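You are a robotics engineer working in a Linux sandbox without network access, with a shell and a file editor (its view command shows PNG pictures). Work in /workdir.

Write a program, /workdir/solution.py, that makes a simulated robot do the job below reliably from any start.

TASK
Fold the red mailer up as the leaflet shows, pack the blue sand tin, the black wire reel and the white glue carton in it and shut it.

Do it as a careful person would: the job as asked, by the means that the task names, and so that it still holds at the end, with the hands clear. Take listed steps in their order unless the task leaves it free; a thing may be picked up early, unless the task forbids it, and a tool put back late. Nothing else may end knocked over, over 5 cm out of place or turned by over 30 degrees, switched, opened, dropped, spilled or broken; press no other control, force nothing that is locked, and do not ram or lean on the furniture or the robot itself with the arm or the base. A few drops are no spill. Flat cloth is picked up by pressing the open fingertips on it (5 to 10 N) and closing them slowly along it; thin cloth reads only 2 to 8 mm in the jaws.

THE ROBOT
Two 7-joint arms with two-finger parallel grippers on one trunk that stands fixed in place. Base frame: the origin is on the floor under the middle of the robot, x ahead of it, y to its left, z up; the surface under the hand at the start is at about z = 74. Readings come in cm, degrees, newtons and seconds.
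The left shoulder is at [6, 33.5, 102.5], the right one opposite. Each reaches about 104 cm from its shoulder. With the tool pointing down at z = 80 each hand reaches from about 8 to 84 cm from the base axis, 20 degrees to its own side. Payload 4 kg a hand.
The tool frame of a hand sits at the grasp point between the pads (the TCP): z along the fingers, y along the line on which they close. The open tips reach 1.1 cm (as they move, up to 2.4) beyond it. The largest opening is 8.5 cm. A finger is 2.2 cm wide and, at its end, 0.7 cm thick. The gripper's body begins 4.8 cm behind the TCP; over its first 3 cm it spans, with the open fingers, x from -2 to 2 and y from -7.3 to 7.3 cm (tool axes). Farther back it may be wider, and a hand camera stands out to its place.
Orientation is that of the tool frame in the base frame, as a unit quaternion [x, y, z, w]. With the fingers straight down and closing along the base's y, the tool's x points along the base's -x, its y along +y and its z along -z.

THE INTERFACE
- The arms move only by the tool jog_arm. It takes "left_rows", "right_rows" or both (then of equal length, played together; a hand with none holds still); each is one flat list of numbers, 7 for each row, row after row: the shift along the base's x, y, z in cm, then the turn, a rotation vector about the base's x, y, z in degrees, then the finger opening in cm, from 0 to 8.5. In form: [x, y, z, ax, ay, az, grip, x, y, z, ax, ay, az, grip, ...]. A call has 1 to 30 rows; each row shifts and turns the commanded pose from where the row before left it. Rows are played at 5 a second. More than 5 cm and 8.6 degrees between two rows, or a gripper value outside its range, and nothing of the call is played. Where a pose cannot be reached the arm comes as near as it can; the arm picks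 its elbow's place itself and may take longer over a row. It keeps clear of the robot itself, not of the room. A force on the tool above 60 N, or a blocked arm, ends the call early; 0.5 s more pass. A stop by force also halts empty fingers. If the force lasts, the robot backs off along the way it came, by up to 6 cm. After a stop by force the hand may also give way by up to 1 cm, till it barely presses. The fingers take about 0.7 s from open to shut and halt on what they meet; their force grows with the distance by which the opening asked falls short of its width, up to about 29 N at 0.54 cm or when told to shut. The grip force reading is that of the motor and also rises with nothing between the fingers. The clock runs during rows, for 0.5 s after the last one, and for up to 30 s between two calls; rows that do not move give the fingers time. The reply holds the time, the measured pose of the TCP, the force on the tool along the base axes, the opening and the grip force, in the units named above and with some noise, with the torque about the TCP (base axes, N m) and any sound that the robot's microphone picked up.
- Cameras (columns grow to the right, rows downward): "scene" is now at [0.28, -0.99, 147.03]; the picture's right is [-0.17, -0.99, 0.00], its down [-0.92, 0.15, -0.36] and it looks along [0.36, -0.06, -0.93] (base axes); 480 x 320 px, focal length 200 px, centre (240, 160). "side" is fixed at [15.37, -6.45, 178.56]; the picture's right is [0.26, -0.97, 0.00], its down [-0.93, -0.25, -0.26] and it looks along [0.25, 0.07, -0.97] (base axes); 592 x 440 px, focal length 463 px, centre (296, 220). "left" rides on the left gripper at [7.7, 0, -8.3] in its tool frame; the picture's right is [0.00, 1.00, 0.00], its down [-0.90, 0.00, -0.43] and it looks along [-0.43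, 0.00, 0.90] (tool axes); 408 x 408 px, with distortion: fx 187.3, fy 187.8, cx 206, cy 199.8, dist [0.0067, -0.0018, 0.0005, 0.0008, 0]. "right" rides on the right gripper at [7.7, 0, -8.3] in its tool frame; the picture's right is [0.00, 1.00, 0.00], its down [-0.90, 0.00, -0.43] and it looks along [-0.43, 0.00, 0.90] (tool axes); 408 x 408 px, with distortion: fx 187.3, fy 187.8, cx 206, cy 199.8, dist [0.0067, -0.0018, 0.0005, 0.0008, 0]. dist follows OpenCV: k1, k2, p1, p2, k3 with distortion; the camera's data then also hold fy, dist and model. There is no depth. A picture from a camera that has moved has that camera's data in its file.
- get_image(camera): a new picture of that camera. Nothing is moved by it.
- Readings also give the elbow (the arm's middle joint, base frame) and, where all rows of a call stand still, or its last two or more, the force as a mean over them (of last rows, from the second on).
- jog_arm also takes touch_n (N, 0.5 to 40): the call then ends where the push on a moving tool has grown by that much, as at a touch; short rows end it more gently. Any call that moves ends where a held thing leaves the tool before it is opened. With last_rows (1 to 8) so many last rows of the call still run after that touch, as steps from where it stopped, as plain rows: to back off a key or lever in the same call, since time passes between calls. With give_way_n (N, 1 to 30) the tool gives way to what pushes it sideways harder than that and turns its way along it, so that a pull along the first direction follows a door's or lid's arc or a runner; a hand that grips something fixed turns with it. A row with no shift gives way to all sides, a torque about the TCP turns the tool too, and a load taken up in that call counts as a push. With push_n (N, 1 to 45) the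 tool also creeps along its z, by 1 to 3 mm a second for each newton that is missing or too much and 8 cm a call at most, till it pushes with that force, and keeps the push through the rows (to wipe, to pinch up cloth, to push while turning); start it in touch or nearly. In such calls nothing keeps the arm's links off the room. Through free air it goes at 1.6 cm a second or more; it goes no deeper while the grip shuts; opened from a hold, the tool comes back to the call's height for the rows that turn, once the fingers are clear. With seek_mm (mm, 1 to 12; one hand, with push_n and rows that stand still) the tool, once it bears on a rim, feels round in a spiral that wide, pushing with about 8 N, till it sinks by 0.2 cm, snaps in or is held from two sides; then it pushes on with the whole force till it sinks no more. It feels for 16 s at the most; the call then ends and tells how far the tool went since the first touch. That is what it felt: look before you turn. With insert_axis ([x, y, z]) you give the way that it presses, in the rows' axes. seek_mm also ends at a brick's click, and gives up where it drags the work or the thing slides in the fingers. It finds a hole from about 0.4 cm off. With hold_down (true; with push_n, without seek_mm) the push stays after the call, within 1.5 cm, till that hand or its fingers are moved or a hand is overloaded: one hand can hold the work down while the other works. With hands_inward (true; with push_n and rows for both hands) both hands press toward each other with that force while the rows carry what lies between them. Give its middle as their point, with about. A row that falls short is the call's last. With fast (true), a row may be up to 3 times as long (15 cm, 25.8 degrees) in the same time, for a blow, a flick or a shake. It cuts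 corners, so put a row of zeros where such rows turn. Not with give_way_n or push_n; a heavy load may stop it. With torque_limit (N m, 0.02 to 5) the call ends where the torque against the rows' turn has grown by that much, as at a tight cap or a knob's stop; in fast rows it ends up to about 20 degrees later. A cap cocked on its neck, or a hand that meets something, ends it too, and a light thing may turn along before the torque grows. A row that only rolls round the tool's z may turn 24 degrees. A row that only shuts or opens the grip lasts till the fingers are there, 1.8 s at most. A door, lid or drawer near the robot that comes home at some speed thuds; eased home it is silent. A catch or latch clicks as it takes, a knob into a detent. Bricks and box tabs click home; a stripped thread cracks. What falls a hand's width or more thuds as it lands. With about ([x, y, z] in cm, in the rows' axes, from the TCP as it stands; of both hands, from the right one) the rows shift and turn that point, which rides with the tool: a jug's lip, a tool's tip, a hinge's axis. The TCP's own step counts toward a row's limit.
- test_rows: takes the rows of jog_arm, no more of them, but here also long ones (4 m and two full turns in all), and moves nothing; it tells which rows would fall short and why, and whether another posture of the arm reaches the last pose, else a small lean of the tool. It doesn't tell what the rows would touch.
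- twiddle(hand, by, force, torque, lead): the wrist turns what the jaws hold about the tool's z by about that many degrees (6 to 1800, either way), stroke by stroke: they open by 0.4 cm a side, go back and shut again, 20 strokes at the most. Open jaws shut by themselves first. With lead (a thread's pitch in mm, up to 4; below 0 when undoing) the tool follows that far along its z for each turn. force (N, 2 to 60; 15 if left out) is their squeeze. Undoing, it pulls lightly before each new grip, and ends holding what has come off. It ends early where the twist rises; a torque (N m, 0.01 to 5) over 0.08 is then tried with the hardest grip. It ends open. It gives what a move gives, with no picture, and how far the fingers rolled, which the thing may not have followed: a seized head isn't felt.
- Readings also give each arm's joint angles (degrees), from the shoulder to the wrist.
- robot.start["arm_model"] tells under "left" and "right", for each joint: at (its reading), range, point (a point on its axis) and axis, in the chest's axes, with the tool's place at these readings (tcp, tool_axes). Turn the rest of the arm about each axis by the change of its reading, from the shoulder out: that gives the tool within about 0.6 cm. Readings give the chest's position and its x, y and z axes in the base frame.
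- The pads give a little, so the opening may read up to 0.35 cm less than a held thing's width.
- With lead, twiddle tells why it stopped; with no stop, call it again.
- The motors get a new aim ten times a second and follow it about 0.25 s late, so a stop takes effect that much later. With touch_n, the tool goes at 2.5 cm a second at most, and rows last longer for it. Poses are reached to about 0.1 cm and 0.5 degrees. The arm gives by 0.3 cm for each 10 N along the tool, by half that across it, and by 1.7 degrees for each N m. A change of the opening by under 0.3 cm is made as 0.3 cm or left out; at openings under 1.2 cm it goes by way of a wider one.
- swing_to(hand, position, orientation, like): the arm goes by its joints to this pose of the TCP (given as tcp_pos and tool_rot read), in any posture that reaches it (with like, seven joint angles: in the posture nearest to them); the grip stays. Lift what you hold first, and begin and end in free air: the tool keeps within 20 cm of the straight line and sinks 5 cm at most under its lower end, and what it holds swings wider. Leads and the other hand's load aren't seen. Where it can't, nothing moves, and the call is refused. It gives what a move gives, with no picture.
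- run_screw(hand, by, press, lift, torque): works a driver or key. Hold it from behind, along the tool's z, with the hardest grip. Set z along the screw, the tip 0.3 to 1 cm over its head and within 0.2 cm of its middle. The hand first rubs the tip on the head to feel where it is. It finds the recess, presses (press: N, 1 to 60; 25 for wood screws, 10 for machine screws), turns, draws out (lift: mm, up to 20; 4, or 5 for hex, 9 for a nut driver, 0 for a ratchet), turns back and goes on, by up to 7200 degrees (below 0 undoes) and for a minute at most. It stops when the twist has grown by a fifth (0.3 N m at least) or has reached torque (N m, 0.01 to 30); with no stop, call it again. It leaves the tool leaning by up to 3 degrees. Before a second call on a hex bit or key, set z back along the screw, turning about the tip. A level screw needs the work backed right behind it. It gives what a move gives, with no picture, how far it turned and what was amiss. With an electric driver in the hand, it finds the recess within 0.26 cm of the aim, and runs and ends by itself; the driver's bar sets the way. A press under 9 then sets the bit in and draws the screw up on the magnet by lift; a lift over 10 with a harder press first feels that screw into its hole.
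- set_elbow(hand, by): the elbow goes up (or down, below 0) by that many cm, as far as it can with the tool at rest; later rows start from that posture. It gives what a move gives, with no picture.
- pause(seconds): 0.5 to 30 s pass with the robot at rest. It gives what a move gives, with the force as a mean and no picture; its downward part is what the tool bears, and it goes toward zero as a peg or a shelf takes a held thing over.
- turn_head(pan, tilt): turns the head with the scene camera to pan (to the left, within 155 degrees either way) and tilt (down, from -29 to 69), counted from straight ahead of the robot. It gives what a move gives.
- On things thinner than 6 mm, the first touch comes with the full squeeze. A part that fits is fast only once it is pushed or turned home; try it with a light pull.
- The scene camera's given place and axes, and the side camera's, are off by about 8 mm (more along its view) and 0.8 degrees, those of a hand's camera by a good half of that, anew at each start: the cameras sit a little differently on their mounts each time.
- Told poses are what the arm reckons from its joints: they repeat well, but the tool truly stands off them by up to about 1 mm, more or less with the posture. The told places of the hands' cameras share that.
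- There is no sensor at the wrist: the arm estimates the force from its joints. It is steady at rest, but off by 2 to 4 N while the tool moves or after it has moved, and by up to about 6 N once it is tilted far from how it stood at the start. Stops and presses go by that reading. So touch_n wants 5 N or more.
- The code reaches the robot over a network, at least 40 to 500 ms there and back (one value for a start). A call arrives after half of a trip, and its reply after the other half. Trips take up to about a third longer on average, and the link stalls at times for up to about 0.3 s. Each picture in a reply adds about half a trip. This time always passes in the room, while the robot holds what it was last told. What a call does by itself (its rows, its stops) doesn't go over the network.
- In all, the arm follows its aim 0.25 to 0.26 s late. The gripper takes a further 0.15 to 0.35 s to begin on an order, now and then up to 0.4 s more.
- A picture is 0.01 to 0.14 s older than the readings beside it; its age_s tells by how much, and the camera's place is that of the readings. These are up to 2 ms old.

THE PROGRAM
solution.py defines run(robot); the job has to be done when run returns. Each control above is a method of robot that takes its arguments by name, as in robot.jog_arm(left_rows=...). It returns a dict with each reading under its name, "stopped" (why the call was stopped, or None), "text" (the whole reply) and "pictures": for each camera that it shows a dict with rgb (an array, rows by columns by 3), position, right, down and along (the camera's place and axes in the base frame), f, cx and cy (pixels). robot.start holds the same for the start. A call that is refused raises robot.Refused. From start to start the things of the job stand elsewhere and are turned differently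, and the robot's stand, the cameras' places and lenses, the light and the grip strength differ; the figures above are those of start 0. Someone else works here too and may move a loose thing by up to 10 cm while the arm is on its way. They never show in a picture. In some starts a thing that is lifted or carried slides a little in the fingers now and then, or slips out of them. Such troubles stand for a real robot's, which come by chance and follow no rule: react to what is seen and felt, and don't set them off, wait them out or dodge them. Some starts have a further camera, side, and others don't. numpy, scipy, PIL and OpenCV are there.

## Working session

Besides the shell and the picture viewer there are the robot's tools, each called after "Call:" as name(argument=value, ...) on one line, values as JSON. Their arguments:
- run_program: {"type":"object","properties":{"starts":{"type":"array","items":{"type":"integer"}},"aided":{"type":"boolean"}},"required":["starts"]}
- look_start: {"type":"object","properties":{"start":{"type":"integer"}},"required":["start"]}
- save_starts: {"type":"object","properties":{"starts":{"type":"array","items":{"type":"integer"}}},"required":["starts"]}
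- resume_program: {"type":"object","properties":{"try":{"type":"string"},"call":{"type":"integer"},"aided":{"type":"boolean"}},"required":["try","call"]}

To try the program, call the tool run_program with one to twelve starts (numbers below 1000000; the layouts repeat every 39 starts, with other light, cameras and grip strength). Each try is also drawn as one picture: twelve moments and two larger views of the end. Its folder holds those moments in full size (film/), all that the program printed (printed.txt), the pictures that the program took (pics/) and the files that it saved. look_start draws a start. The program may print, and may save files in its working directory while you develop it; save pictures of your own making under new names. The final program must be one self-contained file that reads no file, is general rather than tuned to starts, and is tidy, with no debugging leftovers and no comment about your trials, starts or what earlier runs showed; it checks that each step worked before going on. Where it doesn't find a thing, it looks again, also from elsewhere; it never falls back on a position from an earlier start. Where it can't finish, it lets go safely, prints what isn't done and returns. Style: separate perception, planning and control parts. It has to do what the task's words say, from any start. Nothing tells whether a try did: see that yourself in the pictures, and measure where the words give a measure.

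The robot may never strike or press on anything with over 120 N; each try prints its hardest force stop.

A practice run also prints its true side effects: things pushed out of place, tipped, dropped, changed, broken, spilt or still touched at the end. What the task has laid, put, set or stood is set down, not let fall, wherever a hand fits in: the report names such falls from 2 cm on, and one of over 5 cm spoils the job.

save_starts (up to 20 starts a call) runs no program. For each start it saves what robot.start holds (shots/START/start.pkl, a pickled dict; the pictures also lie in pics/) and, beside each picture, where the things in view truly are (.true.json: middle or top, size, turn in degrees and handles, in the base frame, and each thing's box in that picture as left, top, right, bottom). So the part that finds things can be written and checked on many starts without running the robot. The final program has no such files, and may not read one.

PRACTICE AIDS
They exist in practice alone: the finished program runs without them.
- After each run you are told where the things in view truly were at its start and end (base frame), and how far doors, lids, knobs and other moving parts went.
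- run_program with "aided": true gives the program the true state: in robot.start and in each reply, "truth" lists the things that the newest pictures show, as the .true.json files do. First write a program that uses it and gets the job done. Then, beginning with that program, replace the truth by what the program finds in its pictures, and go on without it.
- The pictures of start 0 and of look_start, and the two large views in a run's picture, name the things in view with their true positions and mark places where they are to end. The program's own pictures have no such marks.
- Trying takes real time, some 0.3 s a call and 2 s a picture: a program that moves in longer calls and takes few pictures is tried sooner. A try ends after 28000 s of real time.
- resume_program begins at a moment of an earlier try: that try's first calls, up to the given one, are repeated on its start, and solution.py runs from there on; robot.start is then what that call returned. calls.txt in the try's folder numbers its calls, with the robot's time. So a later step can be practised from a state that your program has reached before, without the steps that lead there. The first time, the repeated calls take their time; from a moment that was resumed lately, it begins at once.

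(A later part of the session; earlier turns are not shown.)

```bash
cd /workdir; cat src/e_job.py
```

```text
# ======================================================================================
# The job
# ======================================================================================

LOOKOUTS = ((0, 35), (-70, 25), (50, 40))       # the hands' turn and outward lean, the usual pair first
LEAST_SCORE = 0.35                              # of an item that is taken as found
SIDE_FACING = OTHER                             # the mailer's side next to each hand once it is turned round


class Job:
    """The steps of the job. Each is checked by sight, and repeated where it hasn't worked."""

    def __init__(self, robot):
        self.arms = Arms(robot)
        self.mailer = {'x': 45.0, 'y': 10.0, 'heading': 0.0, **dict.fromkeys(FOLDS, 0.0)}
        self.room, self.views, self.grip_height = None, [], LOW_GRIP

    def steps(self):
        return [('find the mailer', self.survey),
                ('fold the front wall up', self.front_wall),
                ('fold the back wall up', self.back_wall),
                *((f'fold the ears in with the {hand} hand', partial(self.ears, hand)) for hand in ('right', 'left')),
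                *((f'roll a side wall with the {hand} hand', partial(self.side_wall, hand)) for hand in HANDS),
                *((f'pack the {name}', partial(self.pack, name)) for name in GOODS),
                ('fold the tuck flap', self.tuck_flap),
                *((f'fold a wing with the {hand} hand', partial(self.wing, hand)) for hand in HANDS),
                ('shut the lid', self.lid)]

    # ------------------------------------------------------------ looking

    def look_from(self, turn, outward):
        self.arms.park(*(lookout(self.mailer, hand, turn, outward) for hand in HANDS))
        return [self.arms.view(hand) for hand in HANDS]

    def survey(self):
        """Finds the flat blank, calibrates the cameras on it, and sees how much room there is."""
        first = [View(camera, self.arms.robot.start['pictures'][camera]) for camera in ('scene', *HANDS)]
        self.mailer = search_mailer(first, self.mailer)
        for hand in HANDS:
            pose = lookout(self.mailer, hand, *LOOKOUTS[-1])
            self.arms.swing(pose, self.arms.models[hand].best_posture(pose))
        for _ in range(3):
            views = [view for place in LOOKOUTS[::-1] for view in self.look_from(*place)] + [self.arms.view('scene')]
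            self.mailer = search_mailer(views[-3:], self.mailer)
            mailer, share = calibrate(views, self.mailer)
            if share > 0.8:
                self.mailer, self.room = mailer, find_room(first + views, mailer)
                return
        raise Trouble('no flat blank is seen')

    def inspect(self, worked=()):
        """Sees where the mailer stands and how far the folds worked on went; else looks at all, from elsewhere."""
        if 10 < self.mailer['back wall'] < 60:      # the blank may have rocked onto its lid
            worked = ['base', *worked]
        for place, folds in zip(LOOKOUTS, (worked, worked, FOLDS)):
            self.views = self.look_from(*place)
            mailer, share = track_mailer(self.views, self.mailer, folds)
            if share > 0.6:
                self.mailer = mailer
                return
        raise Trouble('the mailer is not seen as it should be')

    def stands_at(self, place, mailer, distance, angle):
        return (np.hypot(mailer['x'] - place['x'], mailer['y'] - place['y']) < distance
                and abs(wrapped(mailer['heading'] - place['heading'])) < angle)

    # ------------------------------------------------------------ trying

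    def achieve(self, act, usual, done, place=None, tries=3):
        """Acts, with the mailer at a place, and inspects until done() holds; usual is what the action makes of it."""
        for attempt in range(tries):
            if done():
                return
            if place:
                self.bring_to(place)
            try:
                act(attempt)
                self.mailer.update(usual)
            except Trouble as trouble:
                print(f'Backing off: {trouble}')
                self.arms.recover(trouble)
            self.inspect([name for name in usual if name in FOLDS])
        if not done():
            raise Trouble(f'it did not work in {tries} tries')

    def fold(self, act, usual, least, place=None, tries=3):
        """Acts until the folds named in least have gone at least so far."""
        self.achieve(act, usual, lambda: all(self.mailer[name] >= least[name] for name in least), place, tries)

    def with_either_hand(self, plan, *arguments):
        self.arms.play(easier(lambda hand: plan(self.mailer, hand, *arguments)))

    def with_hold(self, hand, plan):
        """One hand follows the plan while the other holds the front wall."""
        self.arms.play(take_hold(self.mailer, OTHER[hand], self.grip_height))
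        seen, _ = track_mailer([self.arms.view(hand)], self.mailer, ())
        if not self.stands_at(self.mailer, seen, 0.7, 4):
            raise Trouble('the mailer is not where the hand holds')
        self.arms.play(plan(self.mailer, hand))
        self.arms.play(let_go(self.mailer, OTHER[hand], self.grip_height))

    def bring_to(self, place):
        self.achieve(lambda _: self.with_either_hand(carry, place, self.room, self.grip_height),
                     {**place, 'front wall': 88}, lambda: self.stands_at(place, self.mailer, 2.5, 7), tries=5)

    # ------------------------------------------------------------ folding

    def front_wall(self):
        def lift(attempt):
            self.achieve(lambda _: self.arms.play(draw_away(self.mailer)), {}, lambda: edge_is_free(self.mailer))
            self.with_either_hand(lift_front_wall, min(2.0 + 0.2 * attempt, 2.8))

        def fold_over(_):
            self.fold(lift, {'front wall': 24}, {'front wall': 14}, tries=5)
            self.with_either_hand(fold_front_wall)

        self.fold(fold_over, {'front wall': 95, 'left front ear': -44, 'right front ear': -44}, {'front wall': 84})

    def back_wall(self):
        place = work_place(self.room, 0)
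        self.fold(lambda _: self.with_either_hand(crease_back_wall),
                  {'base': 0, 'back wall': 29, 'front wall': 85}, {'back wall': 20}, place, tries=5)
        self.fold(lambda _: self.arms.play(raise_back_wall(self.mailer, 'left')),
                  {'base': 0, 'back wall': 48}, {'back wall': 40}, place)
        self.fold(lambda _: self.arms.play(fold_back_wall(self.mailer, 'left')),
                  {'back wall': 98, 'front wall': 80, 'left back ear': -42, 'right back ear': -42},
                  {'back wall': 87}, place, tries=4)

    def ears(self, hand):
        ears = [f'{SIDE_FACING[hand]} {end} ear' for end in ('front', 'back')]
        self.fold(lambda _: self.with_hold(hand, fold_ears), {'back wall': 88, **dict.fromkeys(ears, 86)},
                  dict.fromkeys(ears, 60), work_place(self.room, 180))

    def side_wall(self, hand):
        side, clicks = SIDE_FACING[hand], self.arms.clicks

        def stands():
            return self.mailer[f'{side} outer wall'] > 80

        def roll(attempt):
            curled = self.mailer[f'{side} wall top'] + self.mailer[f'{side} inner wall'] > 60
            self.with_hold(hand, partial(seat_side_wall, x=2.5 * (-1) ** attempt) if stands()
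                           else partial(roll_side_wall, curled=curled))

        self.achieve(roll, {f'{side} {name}': 90 for name in ('outer wall', 'wall top', 'inner wall')},
                     lambda: stands() and self.arms.clicks >= clicks + 2, work_place(self.room, 180), tries=4)

    def tuck_flap(self):
        self.fold(lambda _: self.with_hold('left', fold_tuck_flap), {'tuck flap': 55}, {'tuck flap': 40},
                  work_place(self.room, 180))

    def wing(self, hand):
        wing = f'{SIDE_FACING[hand]} lid wing'
        self.fold(lambda _: self.with_hold(hand, fold_wing), {wing: 91}, {wing: 80}, work_place(self.room, 180))

    def lid(self):
        flaps = ('tuck flap', 'left lid wing', 'right lid wing')
        self.fold(lambda _: self.arms.play(shut_lid(self.mailer)), {'lid': 91, **dict.fromkeys(flaps, 89)},
                  {'lid': 85, **dict.fromkeys(flaps, 75)}, shutting_place(self.room))

    # ------------------------------------------------------------ packing

    def views_from(self, poses):
        views = []
        for pose in poses:
            self.arms.park(pose)
            views.append(self.arms.view(pose.hand))
        return views

    def find_goods(self, name):
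        """Looks from one place after another till the item shows; tells also where its neighbours are."""
        for spot in search_spots(self.mailer, self.room):
            views = self.views_from(lookout(spot, 'right', outward=lean, distance=27) for lean in (-20, 0))
            region = (self.room.near + 1, self.room.far), (spot['y'] - 24, spot['y'] + 20)
            finds = {item: find_item(views, self.mailer, item, region, 0.2) for item in GOODS}
            finds = {item: found for item, found in finds.items() if found.score > LEAST_SCORE}
            if name in finds:
                yield finds.pop(name), [found.place for found in finds.values()]

    def hover_over(self, name):
        """Brings the open hand over an item and sees it from there; returns its place and the hand's turn."""
        for found, neighbours in self.find_goods(name):
            for _ in range(3):
                views = self.views_from(hover_poses(name, found, grasp_turn(name, found, neighbours)))
                before, found = found, find_item(views, self.mailer, name, square_round(found.place, 11), 0.1)
                if found.score < LEAST_SCORE:
                    break
                if np.hypot(*(found.place - before.place)[:2]) < 1.5:
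                    return found, grasp_turn(name, found, neighbours)
        raise Trouble(f'the {name} is not found')

    def transfer(self, name):
        """Takes an item into its berth, and lets go on the floor or at a touch just short of it."""
        found, turn = self.hover_over(name)
        self.arms.play(pick_up(name, found, turn))
        self.arms.play([Move(way_in(self.mailer, name, self.arms.aims['right'].grip), step=3, laden=True)])
        if abs(self.arms.opening('right') - GOODS[name].length + 0.08) > 0.3:
            raise Slipped(f'the {name} is not in the hand')
        berth = berth_pose(self.mailer, name, 0, self.arms.aims['right'].grip)
        try:
            self.arms.play(lower(berth))
        except Touched:
            if self.arms.aims['right'].place[2] > berth.place[2] + 1.7:
                raise
        self.arms.play(release(self.mailer, name, self.arms.aims['right']))

    def is_packed(self, name):
        berth = berth_place(self.mailer, name)
        return match_item(self.views, self.mailer, name, square_round(berth, 2), 0.15, berth[2]).score > LEAST_SCORE

    def pack(self, name):
        self.grip_height = HIGH_GRIP
        self.achieve(lambda _: self.transfer(name), {}, lambda: self.is_packed(name), packing_place(self.room), tries=6)


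def run(robot):
    job = Job(robot)
    steps = job.steps()
    for number, (_, step) in enumerate(steps):
        try:
            step()
        except Trouble as trouble:
            print(f'Stopped: {trouble}. Not done: ' + '; '.join(what for what, _ in steps[number:]))
            with suppress(Trouble):
                job.arms.back_off()
            return
    print('The mailer is folded, packed and shut.')
```

```bash
cd /workdir; cat src/c_plan.py
```

```text
# ======================================================================================
# Planning
# ======================================================================================

FINGER_SIDE, FINGER_BACK = 1.1, 0.6     # from the middle of the shut tips to their faces
WRIST = 31.0                            # behind the TCP
SHOULDERS = {hand: np.array([6.0, 33.5 * sign, 102.5]) for hand, sign in HANDS.items()}
EASY_REACH = 28.0, 70.0                 # from shoulder to wrist
UPPER_ARM, FOREARM = 42.0, 31.4
PLATE = 18.2                            # the least x for a finger on the table, ahead of the robot's plate
LOW_GRIP, HIGH_GRIP = 2.3, 3.5          # on the front wall of the empty and of the packed mailer
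DEEP = -4.0                             # an aim under the table, for a hand that stops by its force
CLEAR = 8.0                             # the height at which the goods pass over the walls

Pose = namedtuple('Pose', 'hand place axes grip')
Berth = namedtuple('Berth', 'x y tilt lean')
BERTHS = {'blue sand tin': Berth(2.3, -3.9, 8, 12),
          'black wire reel': Berth(2.3, 2.7, -2, 12),
          'white glue carton': Berth(-2.7, 0.0, 0, -5)}


class Move:
    """Paths that the hands follow together, waypoint by waypoint, in rows of at most step cm and turn degrees.

    It ends with a wait of so many seconds. With touch, meeting that force is a trouble; with laden, losing
    what the fingers hold is one. With press, the hand goes no further than where it bears that force.
    With till, the move is left out once the fingers have shut to that opening.
    """

    def __init__(self, *paths, step=4.0, turn=8.0, wait=0.0, touch=None, laden=False, press=None, till=0.0):
        self.paths = [[path] if isinstance(path, Pose) else path for path in paths]
        self.step, self.turn, self.wait = step, turn, wait
        self.touch, self.laden, self.press, self.till = touch, laden, press, till


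def tool_axes(turn, lean):
    """Fingers down, the camera turned away from +x, and the wrist leant toward +x and +y."""
    return turn_about(X, -lean[1]) @ turn_about(Y, lean[0]) @ turn_about(Z, turn) @ turn_about(X, 180)


def tip_reach(grip):
    """How far the fingertips stand beyond the TCP at this opening."""
    return np.sqrt(5.75 ** 2 - (grip / 2 - 0.57) ** 2) - 3.32


def leading_corner(axes, way):
    """From the middle of the shut tips to their corner that leads when they move this way."""
    return axes[:, :2] @ (np.clip(6 * (way @ axes[:, :2]), -1, 1) * (FINGER_SIDE, FINGER_BACK))


class Frame:
    """Makes a hand's poses from places of its fingertips in the mailer's frame.

    Unless told otherwise, the frame is mirrored so that +y is the side of the mailer next to that hand.
    """

    def __init__(self, mailer, hand, mirror=None):
        self.hand = hand
        self.mirror = mirror or HANDS[hand] * (1 if abs(wrapped(mailer['heading'])) < 90 else -1)
        self.origin = np.array([mailer['x'], mailer['y'], TABLE])
        self.axes = turn_about(Z, mailer['heading'])

    def __call__(self, tip, turn=0, lean=(0, 0), grip=0.0, lead=None, pitch=0):
        """With lead, tip is the place of the corner that leads that way; pitch turns the tool about y."""
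        axes = turn_about(Y, pitch) @ tool_axes(turn, lean)
        tip = np.asarray(tip, float) - (0 if lead is None else leading_corner(axes, lead))
        flip = np.diag([1, self.mirror, 1])
        axes = self.axes @ flip @ axes @ flip
        return Pose(self.hand, self.origin + self.axes @ flip @ tip - tip_reach(grip) * axes[:, 2], axes, grip)


def reach_margin(poses):
    """By how much the worst of these poses lies within easy reach, the upper arm short of upright."""
    wrists = np.array([pose.place - WRIST * pose.axes[:, 2] - SHOULDERS[pose.hand] for pose in poses])
    spans, from_above = np.linalg.norm([wrists, wrists - UPPER_ARM * Z], axis=2)
    return min(spans.min() - EASY_REACH[0], EASY_REACH[1] - spans.max(), from_above.min() - FOREARM - 8)


def easier(plan):
    """Of the plans for the two hands, the one that the arms reach better."""
    return max((list(plan(hand)) for hand in HANDS), key=lambda moves: reach_margin(poses_of(moves)))


def lookout(spot, hand, turn=0, outward=35, distance=30.0):
    """A pose from which the hand's camera sees a spot, leant ahead or back as far as the arm needs it."""
    at = Frame({**spot, 'heading': 0}, hand)
    poses = [at(4 * Z - distance * tool_axes(turn, (ahead, outward))[:, 2], turn, (ahead, outward))
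             for ahead in sorted(range(-35, 21, 5), key=abs)]
    return max(poses, key=lambda pose: min(reach_margin([pose]), 0))


def poses_of(moves):
    return [pose for move in moves for path in move.paths for pose in path]


def work_place(room, heading):
    """Where on the table the arms reach the mailer well, and its flaps have room."""
    behind = LID_REACH + 2 if heading == 0 else WIDTH
    ahead = WIDTH + 1 if heading == 270 else DEPTH + 1
    return {'x': max(min(49.0, room.far - behind), room.near + ahead),
            'y': max(room.right + FLAP_REACH + 2.5, 12.0), 'heading': heading}


def within_reach(place, y_limit, poses):
    """The place, moved toward y_limit as far as the arms need it to reach the poses that go with it."""
    places = [{**place, 'y': y} for y in np.linspace(place['y'], y_limit, 7)]
    return max(places, key=lambda place: min(reach_margin(poses(place)), 0))


def packing_place(room):
    return within_reach(work_place(room, 180), room.right + 16,
                        lambda place: [pose for name in GOODS for pose in way_in(place, name, 0)])


def shutting_place(room):
    return within_reach(work_place(room, 270), 24, lambda place: poses_of(shut_lid(place)))


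# ---------------------------------------------------------------- front and back wall

def bear_down(pose, force):
    """Presses on the card with a force, however much the arm gives where it stands."""
    return Move(pose, step=0.25, press=force)


def on_base(at, x, z=DEEP):
    """The pose that holds the base down, in line with the push on the front wall."""
    return at((x, 2.5, z), lean=(10, 40), lead=-Z)


def edge_is_free(mailer):
    """Whether a finger can stand on the table in front of the blank, clear of the robot's own plate."""
    return all(Frame(mailer, hand)((-13.3, -2.5, 0)).place[0] > PLATE for hand in HANDS)


def draw_away(mailer):
    """Presses on the blank and draws it away from the robot and the goods; it follows about half of the way."""
    at = Frame({**mailer, 'heading': 0}, 'left')
    yield Move([at((-1, -4, z), lean=(10, 20), lead=-Z) for z in (10, 0.8)])
    yield Move([at((x, y, -0.5), lean=(10, 20), lead=-Z) for x, y in ((-1, -4), (-1, 1), (3, 6))], step=1)
    yield Move([at((3, 6, z), lean=(10, 20), lead=-Z) for z in (0.8, 10)])


def lift_front_wall(mailer, hand, squeeze):
    """Holds the base down, and lifts the front wall by friction on its edge until the crease gives."""
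    at, aid = Frame(mailer, hand), Frame(mailer, OTHER[hand])

    def on_edge(angle, depth, lean, height=SKIN + 0.08):
        (c, s), (u, v) = cos_sin(angle), cos_sin(lean)
        x = -DEPTH - (END_WALL - depth) * c - FINGER_SIDE * u + height * v
        z = SKIN + (END_WALL - depth * (angle > 20)) * s - FINGER_SIDE * v - height * u
        return at((x, -2.5, z), lean=(-lean, 0))

    yield Move([at((-13.3, -2.5, z)) for z in (10, 0.8)], [on_base(aid, 2, z) for z in (10, 0.8)])
    yield Move(at((-13.1, -2.5, -0.05)), on_base(aid, 1.4, -0.7), step=0.6)
    yield bear_down(on_base(aid, 1.4), 38)
    yield Move([on_edge(0, 0, 0), on_edge(0, squeeze, 1.5 * squeeze)],
               [on_base(aid, 1.4), on_base(aid, 1.4 - 0.4 * squeeze)], step=0.4)
    yield Move([on_edge(angle, depth, lean) for angle, depth, lean in (
        (2, squeeze, 7), (4, squeeze, 12), (6, squeeze, 16), (9, squeeze, 18), (13, squeeze, 18), (18, squeeze, 18),
        (25, squeeze, 16), (32, squeeze, 14), (40, 1.8, 10), (50, 1.4, 5), (58, 1.0, 0))], step=0.3, turn=2.5, wait=1)
    yield Move([at((-13, -2.5, 4.7)), at((-13, -2.5, 5)), at((-12, 5, 14))],
               [on_base(aid, 1.4, z) for z in (DEEP, 0.8, 10)])


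def fold_front_wall(mailer, hand):
    """Presses the front wall so far over the base that it springs back to upright."""
    at, aid = Frame(mailer, hand), Frame(mailer, OTHER[hand])

    def on_edge(angle, depth=0.8, drop=1.3):
        c, s = cos_sin(angle)
        return at((-DEPTH - (END_WALL - depth) * c - FINGER_SIDE, 5, END_WALL * s - drop))

    def on_face(angle, depth=0.2):
        c, s = cos_sin(angle)
        push = np.array([s, 0, c])
        return at((-DEPTH - 4.7 * c, 5, SKIN + 4.7 * s) + (depth - SKIN) * push, lead=push)

    yield Move([at((-13.6, 5, z)) for z in (10, 0.8)], [on_base(aid, 2, z) for z in (10, 0.8)])
    yield Move(at((-13.4, 5, 0.2)), on_base(aid, 1.4, -0.7), step=0.6)
    yield bear_down(on_base(aid, 1.4), 27)
    yield Move([on_edge(12, 0.7, 1.05), *map(on_edge, range(22, 93, 10)), *map(on_face, range(100, 151, 10))])
    yield Move([on_face(160), on_face(165, 1.3)], step=0.4, press=30, wait=6)
    yield Move([*map(on_face, range(150, 89, -10)), at((-9.5, 5, 4.7)), at((-9.5, 7, 13))])
    yield Move([on_base(aid, 1.4, 0.8), on_base(aid, 2, 12)])


def front_wall_middle(mailer):
    """Where open fingers come down to have the front wall between them, however it leans or the base is rocked."""
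    base, wall = mailer['base'], mailer['base'] + mailer['front wall']
    return DEPTH - 2 * DEPTH * cos_sin(base)[0] - 0.7 * END_WALL * cos_sin(wall)[0]


def crease_back_wall(mailer, hand):
    """Holds the back wall down, and swings the base up by the front wall until the crease gives."""
    at, aid = Frame(mailer, hand), Frame(mailer, OTHER[hand])

    def on_back_wall(y, z):
        return aid((9.8, y, z), lean=(0, 35), lead=-Z)

    def swung(angle):
        (c, s), (u, v) = cos_sin(angle), cos_sin(angle / 4)
        return at((DEPTH - 2 * DEPTH * c + 2.06 * v, 3, SKIN + 2 * DEPTH * s + 2.06 * u), -90, (angle / 4, 0))

    yield Move(at((front_wall_middle(mailer), 3, 12), -90, grip=5), on_back_wall(12, 14))
    yield Move(at((front_wall_middle(mailer), 3, 3.5), -90, grip=5), touch=15)
    yield Move(swung(0), on_back_wall(9, 6), wait=0.8)
    yield Move([on_back_wall(5, z) for z in (4, 0.8, -0.9)])
    yield Move([swung(angle) for angle in range(10, 71, 10)], wait=3, laden=True)
    yield Move([on_back_wall(5, 1), on_back_wall(18, 8), on_back_wall(22, 16)], laden=True)
    yield Move([swung(angle) for angle in range(60, -1, -10)], laden=True)
    yield Move(at((-DEPTH, 3, 3.5), -90, grip=4), wait=0.4)
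    yield Move(at((-DEPTH, 5, 13), -90, grip=4))


def behind_lid(at, angle, radius=12.2, y=11.2, lean=55, turn=-80, depth=0.0):
    """The pose that pushes the lid and back wall, raised by this angle, from behind; at first by a wing."""
    c, s = cos_sin(angle)
    push, lean = np.array([-s, 0, c]), (-8 * (lean > 25), lean)
    depth -= SKIN + leading_corner(tool_axes(turn, lean), push) @ push
    return at((DEPTH + radius * c, y, SKIN + radius * s) + depth * push, turn, lean)


def raise_back_wall(mailer, hand):
    """Holds the base down, and sweeps the lid up from below a wing."""
    at, aid = Frame(mailer, hand), Frame(mailer, OTHER[hand])

    def beside_wall(z):
        return aid((-2, 7.5, z), 90, (-5, 33), lead=-Z)

    yield Move([at((0, 22, 16), -90, (-8, 30)), at((17, 20, 8), -90, (-8, 55)), at((17.5, 17, 1.8), -90, (-8, 55))],
               [aid((-2, 16, 16), 90, (0, 30)), *map(beside_wall, (10, 0.8, -0.5))])
    yield bear_down(beside_wall(DEEP), 24)
    yield Move([at((17.5, 10.8, 1.8), -90, (-8, 55)), *(behind_lid(at, angle) for angle in range(20, 109, 8))], wait=2)
    yield Move([*(behind_lid(at, angle) for angle in range(100, 39, -10)), behind_lid(at, 40, y=20)])
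    yield Move([behind_lid(at, 45, y=22), at((2, 24, 20), -60, (0, 35))], [beside_wall(3), beside_wall(12)])


def fold_back_wall(mailer, hand):
    """Holds a side flap down, slides down behind the lid, and presses the back wall over the base."""
    at, aid = Frame(mailer, hand), Frame(mailer, OTHER[hand])

    def on_flap(z):
        return aid((-2.5, 14.6, z), 90, (0, 35), 3.6, lead=-Z)

    way = [*(behind_lid(at, angle, turn=np.interp(angle, (70, 120), (-80, 0))) for angle in range(40, 126, 10)),
           behind_lid(at, 128, 8.3, 7.6, 42, 0), behind_lid(at, 132, 5.8, 5.5, 30, 0),
           *(behind_lid(at, angle, 4.3, 4, 15, 0) for angle in (135, 142, 150))]
    yield Move([at((2, 24, 20), -60, (0, 35)), behind_lid(at, 35, y=21), behind_lid(at, 35)],
               [on_flap(z) for z in (12, 1.2, -0.5)])
    yield bear_down(on_flap(DEEP), 27)
    yield Move(way, step=2.5)
    yield Move([behind_lid(at, 158, 4.2, 4, 15, 0), behind_lid(at, 165, 4.2, 4, 15, 0, 1.4)],
               step=0.4, press=30, wait=8)
    yield Move([*way[:2:-1], at((13, 20, 14), -60, (-8, 45))], step=2.5)
    yield Move(at((2, 24, 20), -40, (0, 30)), on_flap(12))


def carry(mailer, hand, goal, room, height):
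    """Takes the mailer by its front wall to a goal; it turns where its flaps are clear of other things."""
    start, end = (np.array([place[key] for key in PLACE], float) for place in (mailer, goal))
    end[2] = start[2] + wrapped(end[2] - start[2] - 45) + 45
    x, y = max(start[0], min(end[0], room.far - FLAP_REACH - 2)), max(start[1], end[1])
    stations = np.array([start, (start[0], y, start[2]), (x, y, start[2]), (x, y, end[2]), end])
    if abs(end[2] - start[2]) < 45:
        stations = stations[[0, 1, 4]]
    turn = min((-90, 90), key=lambda turn: abs(wrapped((start[2] + end[2]) / 2 + turn + 30 * HANDS[hand])))

    def held(place, lift=0.0, grip=0.0, x=-DEPTH):
        return Frame(dict(zip(PLACE, place)), hand, 1)((x, 0, height + lift), turn, grip=grip)

    sign = HANDS[OTHER[hand]]
    aside = {'x': end[0], 'y': sign * max(sign * start[1] + 5, sign * end[1] + 11)}
    wall = front_wall_middle(mailer)
    yield Move([held(start, 11, 4.5, -7), held(start, 5, 4.5, wall)], lookout(aside, OTHER[hand], outward=25))
    yield Move(held(start, 1.2, 4.5, wall), touch=15)
    yield Move(held(start, -0.1), wait=0.8)
    yield Move([held(place) for a, b in zip(stations, stations[1:])
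                for place in np.linspace(a, b, 2 + int(abs(b[2] - a[2]) / 5))[1:]], step=2, turn=5, laden=True)
    yield Move(held(end, 1.0, 3.5), wait=0.6)
    yield Move([held(end, 5, 3.5), held(end, 11, 3.5, -7), lookout(goal, hand)])


# ---------------------------------------------------------------- ears and side walls

def on_front_wall(at, height, lift=0.0, grip=0.0, roll=0, x=-DEPTH):
    """The pose that holds the front wall while the other hand works; open, it comes and goes along itself."""
    return at((x - max(lift - 11, 0) * 0.3, 2 + 0.3 * lift * (grip > 0), height + lift), 90, (0, 18 + roll), grip)


def take_hold(mailer, hand, height):
    at, wall = Frame(mailer, hand), front_wall_middle(mailer)
    yield Move([on_front_wall(at, height, lift, 4.5, x=wall) for lift in (22, 11, 5)])
    yield Move(on_front_wall(at, height, 1.2, 4.5, x=wall), touch=15)
    yield Move(on_front_wall(at, height), wait=0.8)


def let_go(mailer, hand, height):
    at = Frame(mailer, hand)
    yield Move(on_front_wall(at, height, 1.2, 3.5), wait=0.4)
    yield Move([on_front_wall(at, height, lift, 3.5) for lift in (11, 22)])


def fold_ears(mailer, hand):
    """Sweeps both ears of one side so far in that they spring back to the side wall's line.

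    At the back ear the hand turns along with it, so that it passes the lid's wing with its narrow side.
    """
    at = Frame(mailer, hand)
    for end, lean, most_turn, y in ((1, (-18, 28), 140, 12.9), (-1, (0, 28), 90, 12.2)):
        def on_ear(angle):
            c, s = cos_sin(angle)
            push, turn = np.array([-end * c, -s, 0]), min(90 + angle, most_turn)
            touch = (end * (DEPTH - 4.3 * s), EAR_CREASE + 4.3 * c, 1.5) - SKIN * push
            return at(touch - leading_corner(tool_axes(turn, lean), push) * (1, 1, 0), turn, lean)

        yield Move([at(tip, 90, lean) for tip in ((0, 20, 11), (end * 11.5, 18, 8), (end * 11.5, y, 1.5))], step=3)
        yield Move([on_ear(angle) for angle in np.linspace(0, 154, 16)], step=1.5, wait=5)
        yield Move([*map(on_ear, range(140, 59, -10)), at((0, 16, 4), 90, lean), at((0, 19, 10), 90, lean)], step=2)
    yield Move(at((-2, 22, 17), 150, (0, 25)))


def right_back_wall(at):
    """Nudges the back wall upright by a wing; till a side wall holds it, it may lean out and lift its ears."""
    def behind_wing(x, y):
        return at((x, y, 12.5), 150, (0, 55), lead=-X)

    yield Move([behind_wing(10, 20), behind_wing(10, 11.5)], step=3)
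    yield Move(behind_wing(4.4, 11.5), step=1, wait=1)
    yield Move([behind_wing(7, 11.5), behind_wing(7, 19)], step=2)


def across_side(at, y, z, lean=0.0, grip=0.0, x=-0.5):
    """A pose whose fingers close across a side wall."""
    return at((x, y, z), 180, (0, lean), grip)


def astride_side(at, angle, grip=None, radius=3.4):
    """The inner finger bears on the inner wall, which points this way; the outer one backs the outer wall."""
    c, s = cos_sin(angle)
    lean = min(20, (270 - angle) * 0.35)
    across = np.array(cos_sin(-lean))
    touch = (WIDTH, RIM) + WALL_TOP * np.array(cos_sin(min(angle, 182))) + radius * np.array([c, s])
    touch += SKIN * np.array([s, -c]) + FINGER_BACK * across * (angle < 180 - lean)
    grip = (WIDTH + 0.17 - touch[0]) / across[0] if grip is None else grip
    return across_side(at, *(touch + grip / 2 * across), lean, grip)


def scoop_side_flap(at, held):
    """Scoops a flat side flap up, which the holding hand raises a little, and bends it over the ears."""
    def corner(y, z, lean, x):
        u, v = cos_sin(lean)
        return across_side(at, y + FINGER_BACK * u, z - FINGER_BACK * v, lean, 0, x)

    def under_flap(angle):
        c, s = cos_sin(angle)
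        radius = np.interp(angle, (65, 87), (10.9, 7.9))
        return corner(WIDTH + radius * c + SKIN * s, SKIN + radius * s - SKIN * c,
                      np.interp(angle, (15, 33), (36, 45)), np.interp(angle, (40, 80), (-3.5, -1.5)))

    def past_wall_top(angle, radius=1.4, lean=45):
        c, s = cos_sin(91 + angle)
        radius += WALL_TOP
        return corner(WIDTH - 0.1 + radius * c + SKIN * s, RIM + radius * s - SKIN * c, lean, -1.5)

    yield Move(across_side(at, 24, 12, 30, 0, -3.5))
    yield Move(corner(22.5, 2.2, 36, -3.5), on_front_wall(held, LOW_GRIP, 2.5, roll=4), step=2)
    yield Move(corner(20.3, 2.2, 36, -3.5), step=1.5)
    yield Move(on_front_wall(held, LOW_GRIP), step=0.7)
    yield Move([under_flap(angle) for angle in (17, 25, 33, 41, 49, 57, 65, 72, 78, 83, 87, 90)], step=1.5)
    yield Move([past_wall_top(angle) for angle in range(10, 61, 10)], step=0.3, wait=0.6)
    yield Move([past_wall_top(60, 2.3, 35), astride_side(at, 148, 0)], step=0.5)
    yield Move([astride_side(at, 148, 0.6 * i) for i in range(1, 8)], wait=0.4)
    yield Move([astride_side(at, angle, 4.3) for angle in (160, 170, 180)], step=0.35, turn=3)


def catch_side_flap(at):
    """Takes a side flap that has sprung back curled between the open fingers, and stands it up again."""
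    def under_wall(angle, radius=4.6, back=0.0):
        lean, grip = np.interp(angle, (50, 90), (45, 30)), 8.0
        (c, s), (u, v) = cos_sin(angle), cos_sin(lean)
        return across_side(at, WIDTH + radius * c + SKIN * s - grip / 2 * u + back * v,
                           SKIN + radius * s - SKIN * c + grip / 2 * v + back * u, lean, grip)

    yield Move([under_wall(7, 7, back) for back in (12, 0)], step=2)
    yield Move([under_wall(angle) for angle in np.linspace(10, 90, 11)], step=0.8)
    yield Move([astride_side(at, 180, 8.0)._replace(place=under_wall(90).place), astride_side(at, 180, 4.3)], step=0.3, turn=3)


def pinch_side_wall(at):
    """Curls the inner wall down and pinches it shut; the hand rocks till the tabs have slid over the base."""
    def pinch(y, z, lean=0):
        return across_side(at, y, z, lean, 1.0)._replace(grip=0.0)

    yield Move([astride_side(at, angle) for angle in (190, 200, 210)], step=0.35, turn=3)
    yield Move([astride_side(at, angle, radius=np.interp(angle, (210, 250), (3.4, 4.9)))
                for angle in range(215, 251, 5)], step=0.25, turn=3)
    yield Move(across_side(at, 8.6, 1.15, 0, 1.8)._replace(grip=0.0), step=0.3, wait=0.8)
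    for lean, enough in ((4, 0), (6, 1.15), (8, 1.15), (10, 1.15)):
        yield Move([pinch(8.8, 1.3, lean), pinch(9, 1.3), pinch(9, 1.15)], step=0.3, turn=2, wait=0.4, till=enough)
    yield Move(across_side(at, 9, 1.4, 0, 3.2), wait=0.6)
    yield Move(across_side(at, 9, 8, 0, 3.2))


def roll_side_wall(mailer, hand, curled):
    """Rolls a side flap over the ears till its tabs are in their slots."""
    at = Frame(mailer, hand)
    if all(mailer[f'{side} outer wall'] < 80 for side in HANDS):
        yield from right_back_wall(at)
    yield from catch_side_flap(at) if curled else scoop_side_flap(at, Frame(mailer, OTHER[hand]))
    yield from pinch_side_wall(at)
    yield from seat_side_wall(mailer, hand, 0.0)


def seat_side_wall(mailer, hand, x):
    """Presses on the top of a rolled side wall, so that its tabs click into their slots."""
    at = Frame(mailer, hand)
    yield Move([at((x, 8.55, z), 180) for z in (10, 7)], step=2.5)
    yield Move(at((x, 8.55, 5.1), 180), step=0.3, wait=0.6)
    yield Move([at((x, 8.55, 10), 180), at((-2, 20, 18), 170, (0, 20))])


# ---------------------------------------------------------------- the goods

def item_pose(name, bottom, axes, grip):
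    """The pose that holds an item with these axes at this place, leant as its berth needs it."""
    lean = BERTHS[name].lean
    tool = axes @ tool_axes(0, (lean, 0))
    tip = bottom + axes @ (-0.75 * np.tan(np.radians(lean)), 0, 1.1)
    return Pose('right', tip - tip_reach(GOODS[name].length) * tool[:, 2], tool, grip)


def berth_place(mailer, name, x=None, y=None):
    """The middle of an item's berth, or of another place in the mailer's frame."""
    berth, at = BERTHS[name], Frame(mailer, 'right')
    return at.origin + at.axes @ (berth.x if x is None else x, berth.y if y is None else y, CARD)


def berth_pose(mailer, name, lift, grip, x=None, y=None):
    """The pose that holds an item over its berth, tilted so that the hand clears the side wall."""
    tilt = BERTHS[name].tilt
    lift += GOODS[name].length / 2 * abs(cos_sin(tilt)[1])
    axes = turn_about(Z, mailer['heading'] + 180) @ turn_about(X, tilt)
    return item_pose(name, berth_place(mailer, name, x, y) + lift * Z, axes, grip)


def grasp_pose(name, found, turn, lift):
    return item_pose(name, found.place + lift * Z, turn_about(Z, turn), min(GOODS[name].length + 1.8, 8.5))


def grasp_turn(name, found, neighbours):
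    """The hand's turn for taking an item: within reach, clear of its neighbours, and not far from straight."""
    def merit(turn):
        pose = grasp_pose(name, found, turn, 4)
        tips = [found.place + sign * (pose.grip / 2 + 0.4) * pose.axes[:, 1] for sign in (-1, 1)]
        gaps = [np.linalg.norm((tip - place)[:2]) for tip in tips for place in neighbours]
        margin = reach_margin([pose, *hover_poses(name, found, turn)])
        return min([5.0] + gaps) + min(margin, 0) - abs(turn - 20) / 150

    turns = range(-90, 151, 10) if GOODS[name].round else found.heading + np.array([-90, 90, 270])
    return max((turn for turn in turns if -95 <= turn <= 150), key=merit)


def search_spots(mailer, room):
    """Places to look for the goods from: beside the mailer first, then all round it."""
    x, y = room.near + 18, room.right - 10
    return [{'x': x + dx, 'y': y + dy} for dx, dy in ((0, 0), (8, -6), (-8, -6))] + [
        {'x': mailer['x'] + 8, 'y': mailer['y'] - 5}]


def raised(pose, lift):
    return pose._replace(place=pose.place + lift * Z)


def hover_poses(name, found, turn):
    """Two poses over an item, so far apart that their pictures tell how high it stands."""
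    pose = grasp_pose(name, found, turn, 11)
    return [pose._replace(place=pose.place + shift * pose.axes[:, 1]) for shift in (-5, 5)]


def pick_up(name, found, turn):
    shut = grasp_pose(name, found, turn, 0)._replace(grip=GOODS[name].length - 0.5)
    yield Move(grasp_pose(name, found, turn, 3.5))
    yield Move(grasp_pose(name, found, turn, 0), step=0.6, touch=12)
    yield Move(shut, wait=0.8)
    yield Move(raised(shut, TABLE + CLEAR - found.place[2]), step=2, laden=True)


def way_in(mailer, name, grip):
    """The way of an item in over the side wall, well away from the lid, to above its berth."""
    return [berth_pose(mailer, name, CLEAR, grip, -2.7, 21), berth_pose(mailer, name, CLEAR, grip, -2.7),
            berth_pose(mailer, name, CLEAR, grip)]


def lower(pose):
    """Lowers a held item to where it is to stand, ever more slowly, feeling for what lies below."""
    lifts = 4, 3.4, 2.8, 2.2, *np.linspace(1.8, 0, 7)
    yield Move([raised(pose, lift) for lift in lifts], step=1, touch=10, laden=True)


def release(mailer, name, pose):
    free = pose._replace(grip=GOODS[name].length + 0.6)
    yield Move(free, wait=0.6)
    yield Move([raised(free, 4), *way_in(mailer, name, free.grip)[::-1]], step=3)


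# ---------------------------------------------------------------- the lid

def fold_tuck_flap(mailer, hand):
    """Grips the tuck flap from the side and bends it; the spring that is left will hold the lid shut."""
    at = Frame(mailer, hand)

    def on_flap(angle, y=6.0, grip=0.0):
        c, s = cos_sin(angle)
        return at((DEPTH - 3.2 * s, y, RIM + LID + 3.2 * c), 90, (0, 82), grip, pitch=-angle)

    yield Move([at((3, 22, 22), 120, (0, 45), 5), on_flap(0, 14, 5)])
    yield Move(on_flap(0, 6, 5), step=2)
    yield Move(on_flap(0), wait=0.8)
    yield Move([on_flap(angle) for angle in np.linspace(8, 112, 14)], turn=6)
    yield Move([on_flap(angle) for angle in np.linspace(104, 60, 7)])
    yield Move(on_flap(60, grip=2.5), wait=0.6)
    yield Move([on_flap(60, 16, 2.5), at((6, 21, 20), 100, (0, 55))])


def fold_wing(mailer, hand):
    """Sweeps a wing in and pinches it against the lid, so that it springs back to square."""
    at = Frame(mailer, hand)
    u, v = cos_sin(70)

    def on_wing(angle, out=0.0):
        c, s = cos_sin(angle)
        x = DEPTH - 3.6 * s + SKIN * c + FINGER_BACK * np.clip((100 - angle) / 20, 0, 1)
        grip = min(4.3, DEPTH + 0.2 - x) if angle > 100 else 4.3
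        y = WING_CREASE + 3.6 * c + SKIN * s + out
        return at((x + grip / 2, y + FINGER_SIDE * u, 10.3 - FINGER_SIDE * v), 90, (0, 70), grip)

    yield Move([at((7, 22, 17), 120, (0, 50)), on_wing(-25, 8), on_wing(-25)], step=3)
    yield Move([on_wing(angle) for angle in range(-10, 101, 10)], step=0.7)
    yield Move([on_wing(angle) for angle in np.linspace(107, 158, 8)], step=0.3, wait=4)
    yield Move([*map(on_wing, (148, 138, 128, 118, 108, 100, 80)), on_wing(70, 4)], step=0.7)
    yield Move([on_wing(70, 9), at((0, 23, 18), 140, (0, 40))])


def shut_lid(mailer):
    """One finger on the lid and one on the tuck flap steer both in, while the other hand backs the mailer."""
    at, aid = Frame(mailer, 'left', 1), Frame(mailer, 'right', 1)

    def astride(gape, bend, on_lid, on_flap, slack=0.0, lift=0.0, spread=0.0):
        """The lid gapes and its flap is bent by these angles; the fingers touch them so far from their crease."""
        lid, flap = (np.array([-c, s]) for c, s in (cos_sin(gape), cos_sin(gape - bend)))
        crease = (DEPTH, RIM) + LID * lid
        upper = crease - on_lid * lid + SKIN * np.array([lid[1], -lid[0]])
        lower = crease + on_flap * flap + SKIN * np.array([flap[1], -flap[0]])
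        across = (upper - lower) / np.linalg.norm(upper - lower)
        upper, lower = upper + slack * across, lower - spread * across
        x, z = (upper + lower) / 2
        lean = -np.degrees(np.arctan2(across[1], across[0]))
        return at((x, 0, z + lift), 90, (lean, 0), np.linalg.norm(upper - lower))

    def backing(x, z, lean=55):
        return aid((x, 0, z), 90, (lean, 0), lead=-X)

    stages = np.array([(90, 55, 0.3, 3.9, 1.0, 1.5), (87, 65, 0.8, 3.9, 1.0, 0), (85, 85, 1.5, 3.9, 1.0, 0),
                       (85, 104, 2.5, 3.9, 0.3, 0), (70, 108, 2.8, 3.8, 0, 0), (50, 116, 3.2, 3.6, 0, 0),
                       (33, 124, 3.6, 3.2, 0, 0), (22, 120, 3.6, 2.7, 0, 0), (14, 110, 3.3, 1.9, 0, 0)])
    yield Move([backing(20, 16, 30), backing(12, 5), backing(DEPTH + SKIN, 3)], step=3)
    yield Move([astride(*stages[0, :5], 7), astride(*stages[0])], step=3)
    yield Move([astride(*stage) for a, b in zip(stages, stages[1:]) for stage in np.linspace(a, b, 7)[1:]],
               step=0.8, turn=4, wait=0.4)
    yield Move([astride(*stages[-1], 0.4 * i) for i in range(1, 9)], wait=0.4)
    yield Move([astride(gape, 96 + gape, 3.3, 1.2 + 0.05 * gape, spread=3.2) for gape in (11, 8, 5, 2, 0, -2, -4)],
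               step=0.5, wait=4)
    yield Move([astride(-4, 92, 3.3, 1.0, lift=lift, spread=3.2) for lift in (1, 8)],
               [backing(8, 3.5), backing(20, 16, 30)], step=2)
```

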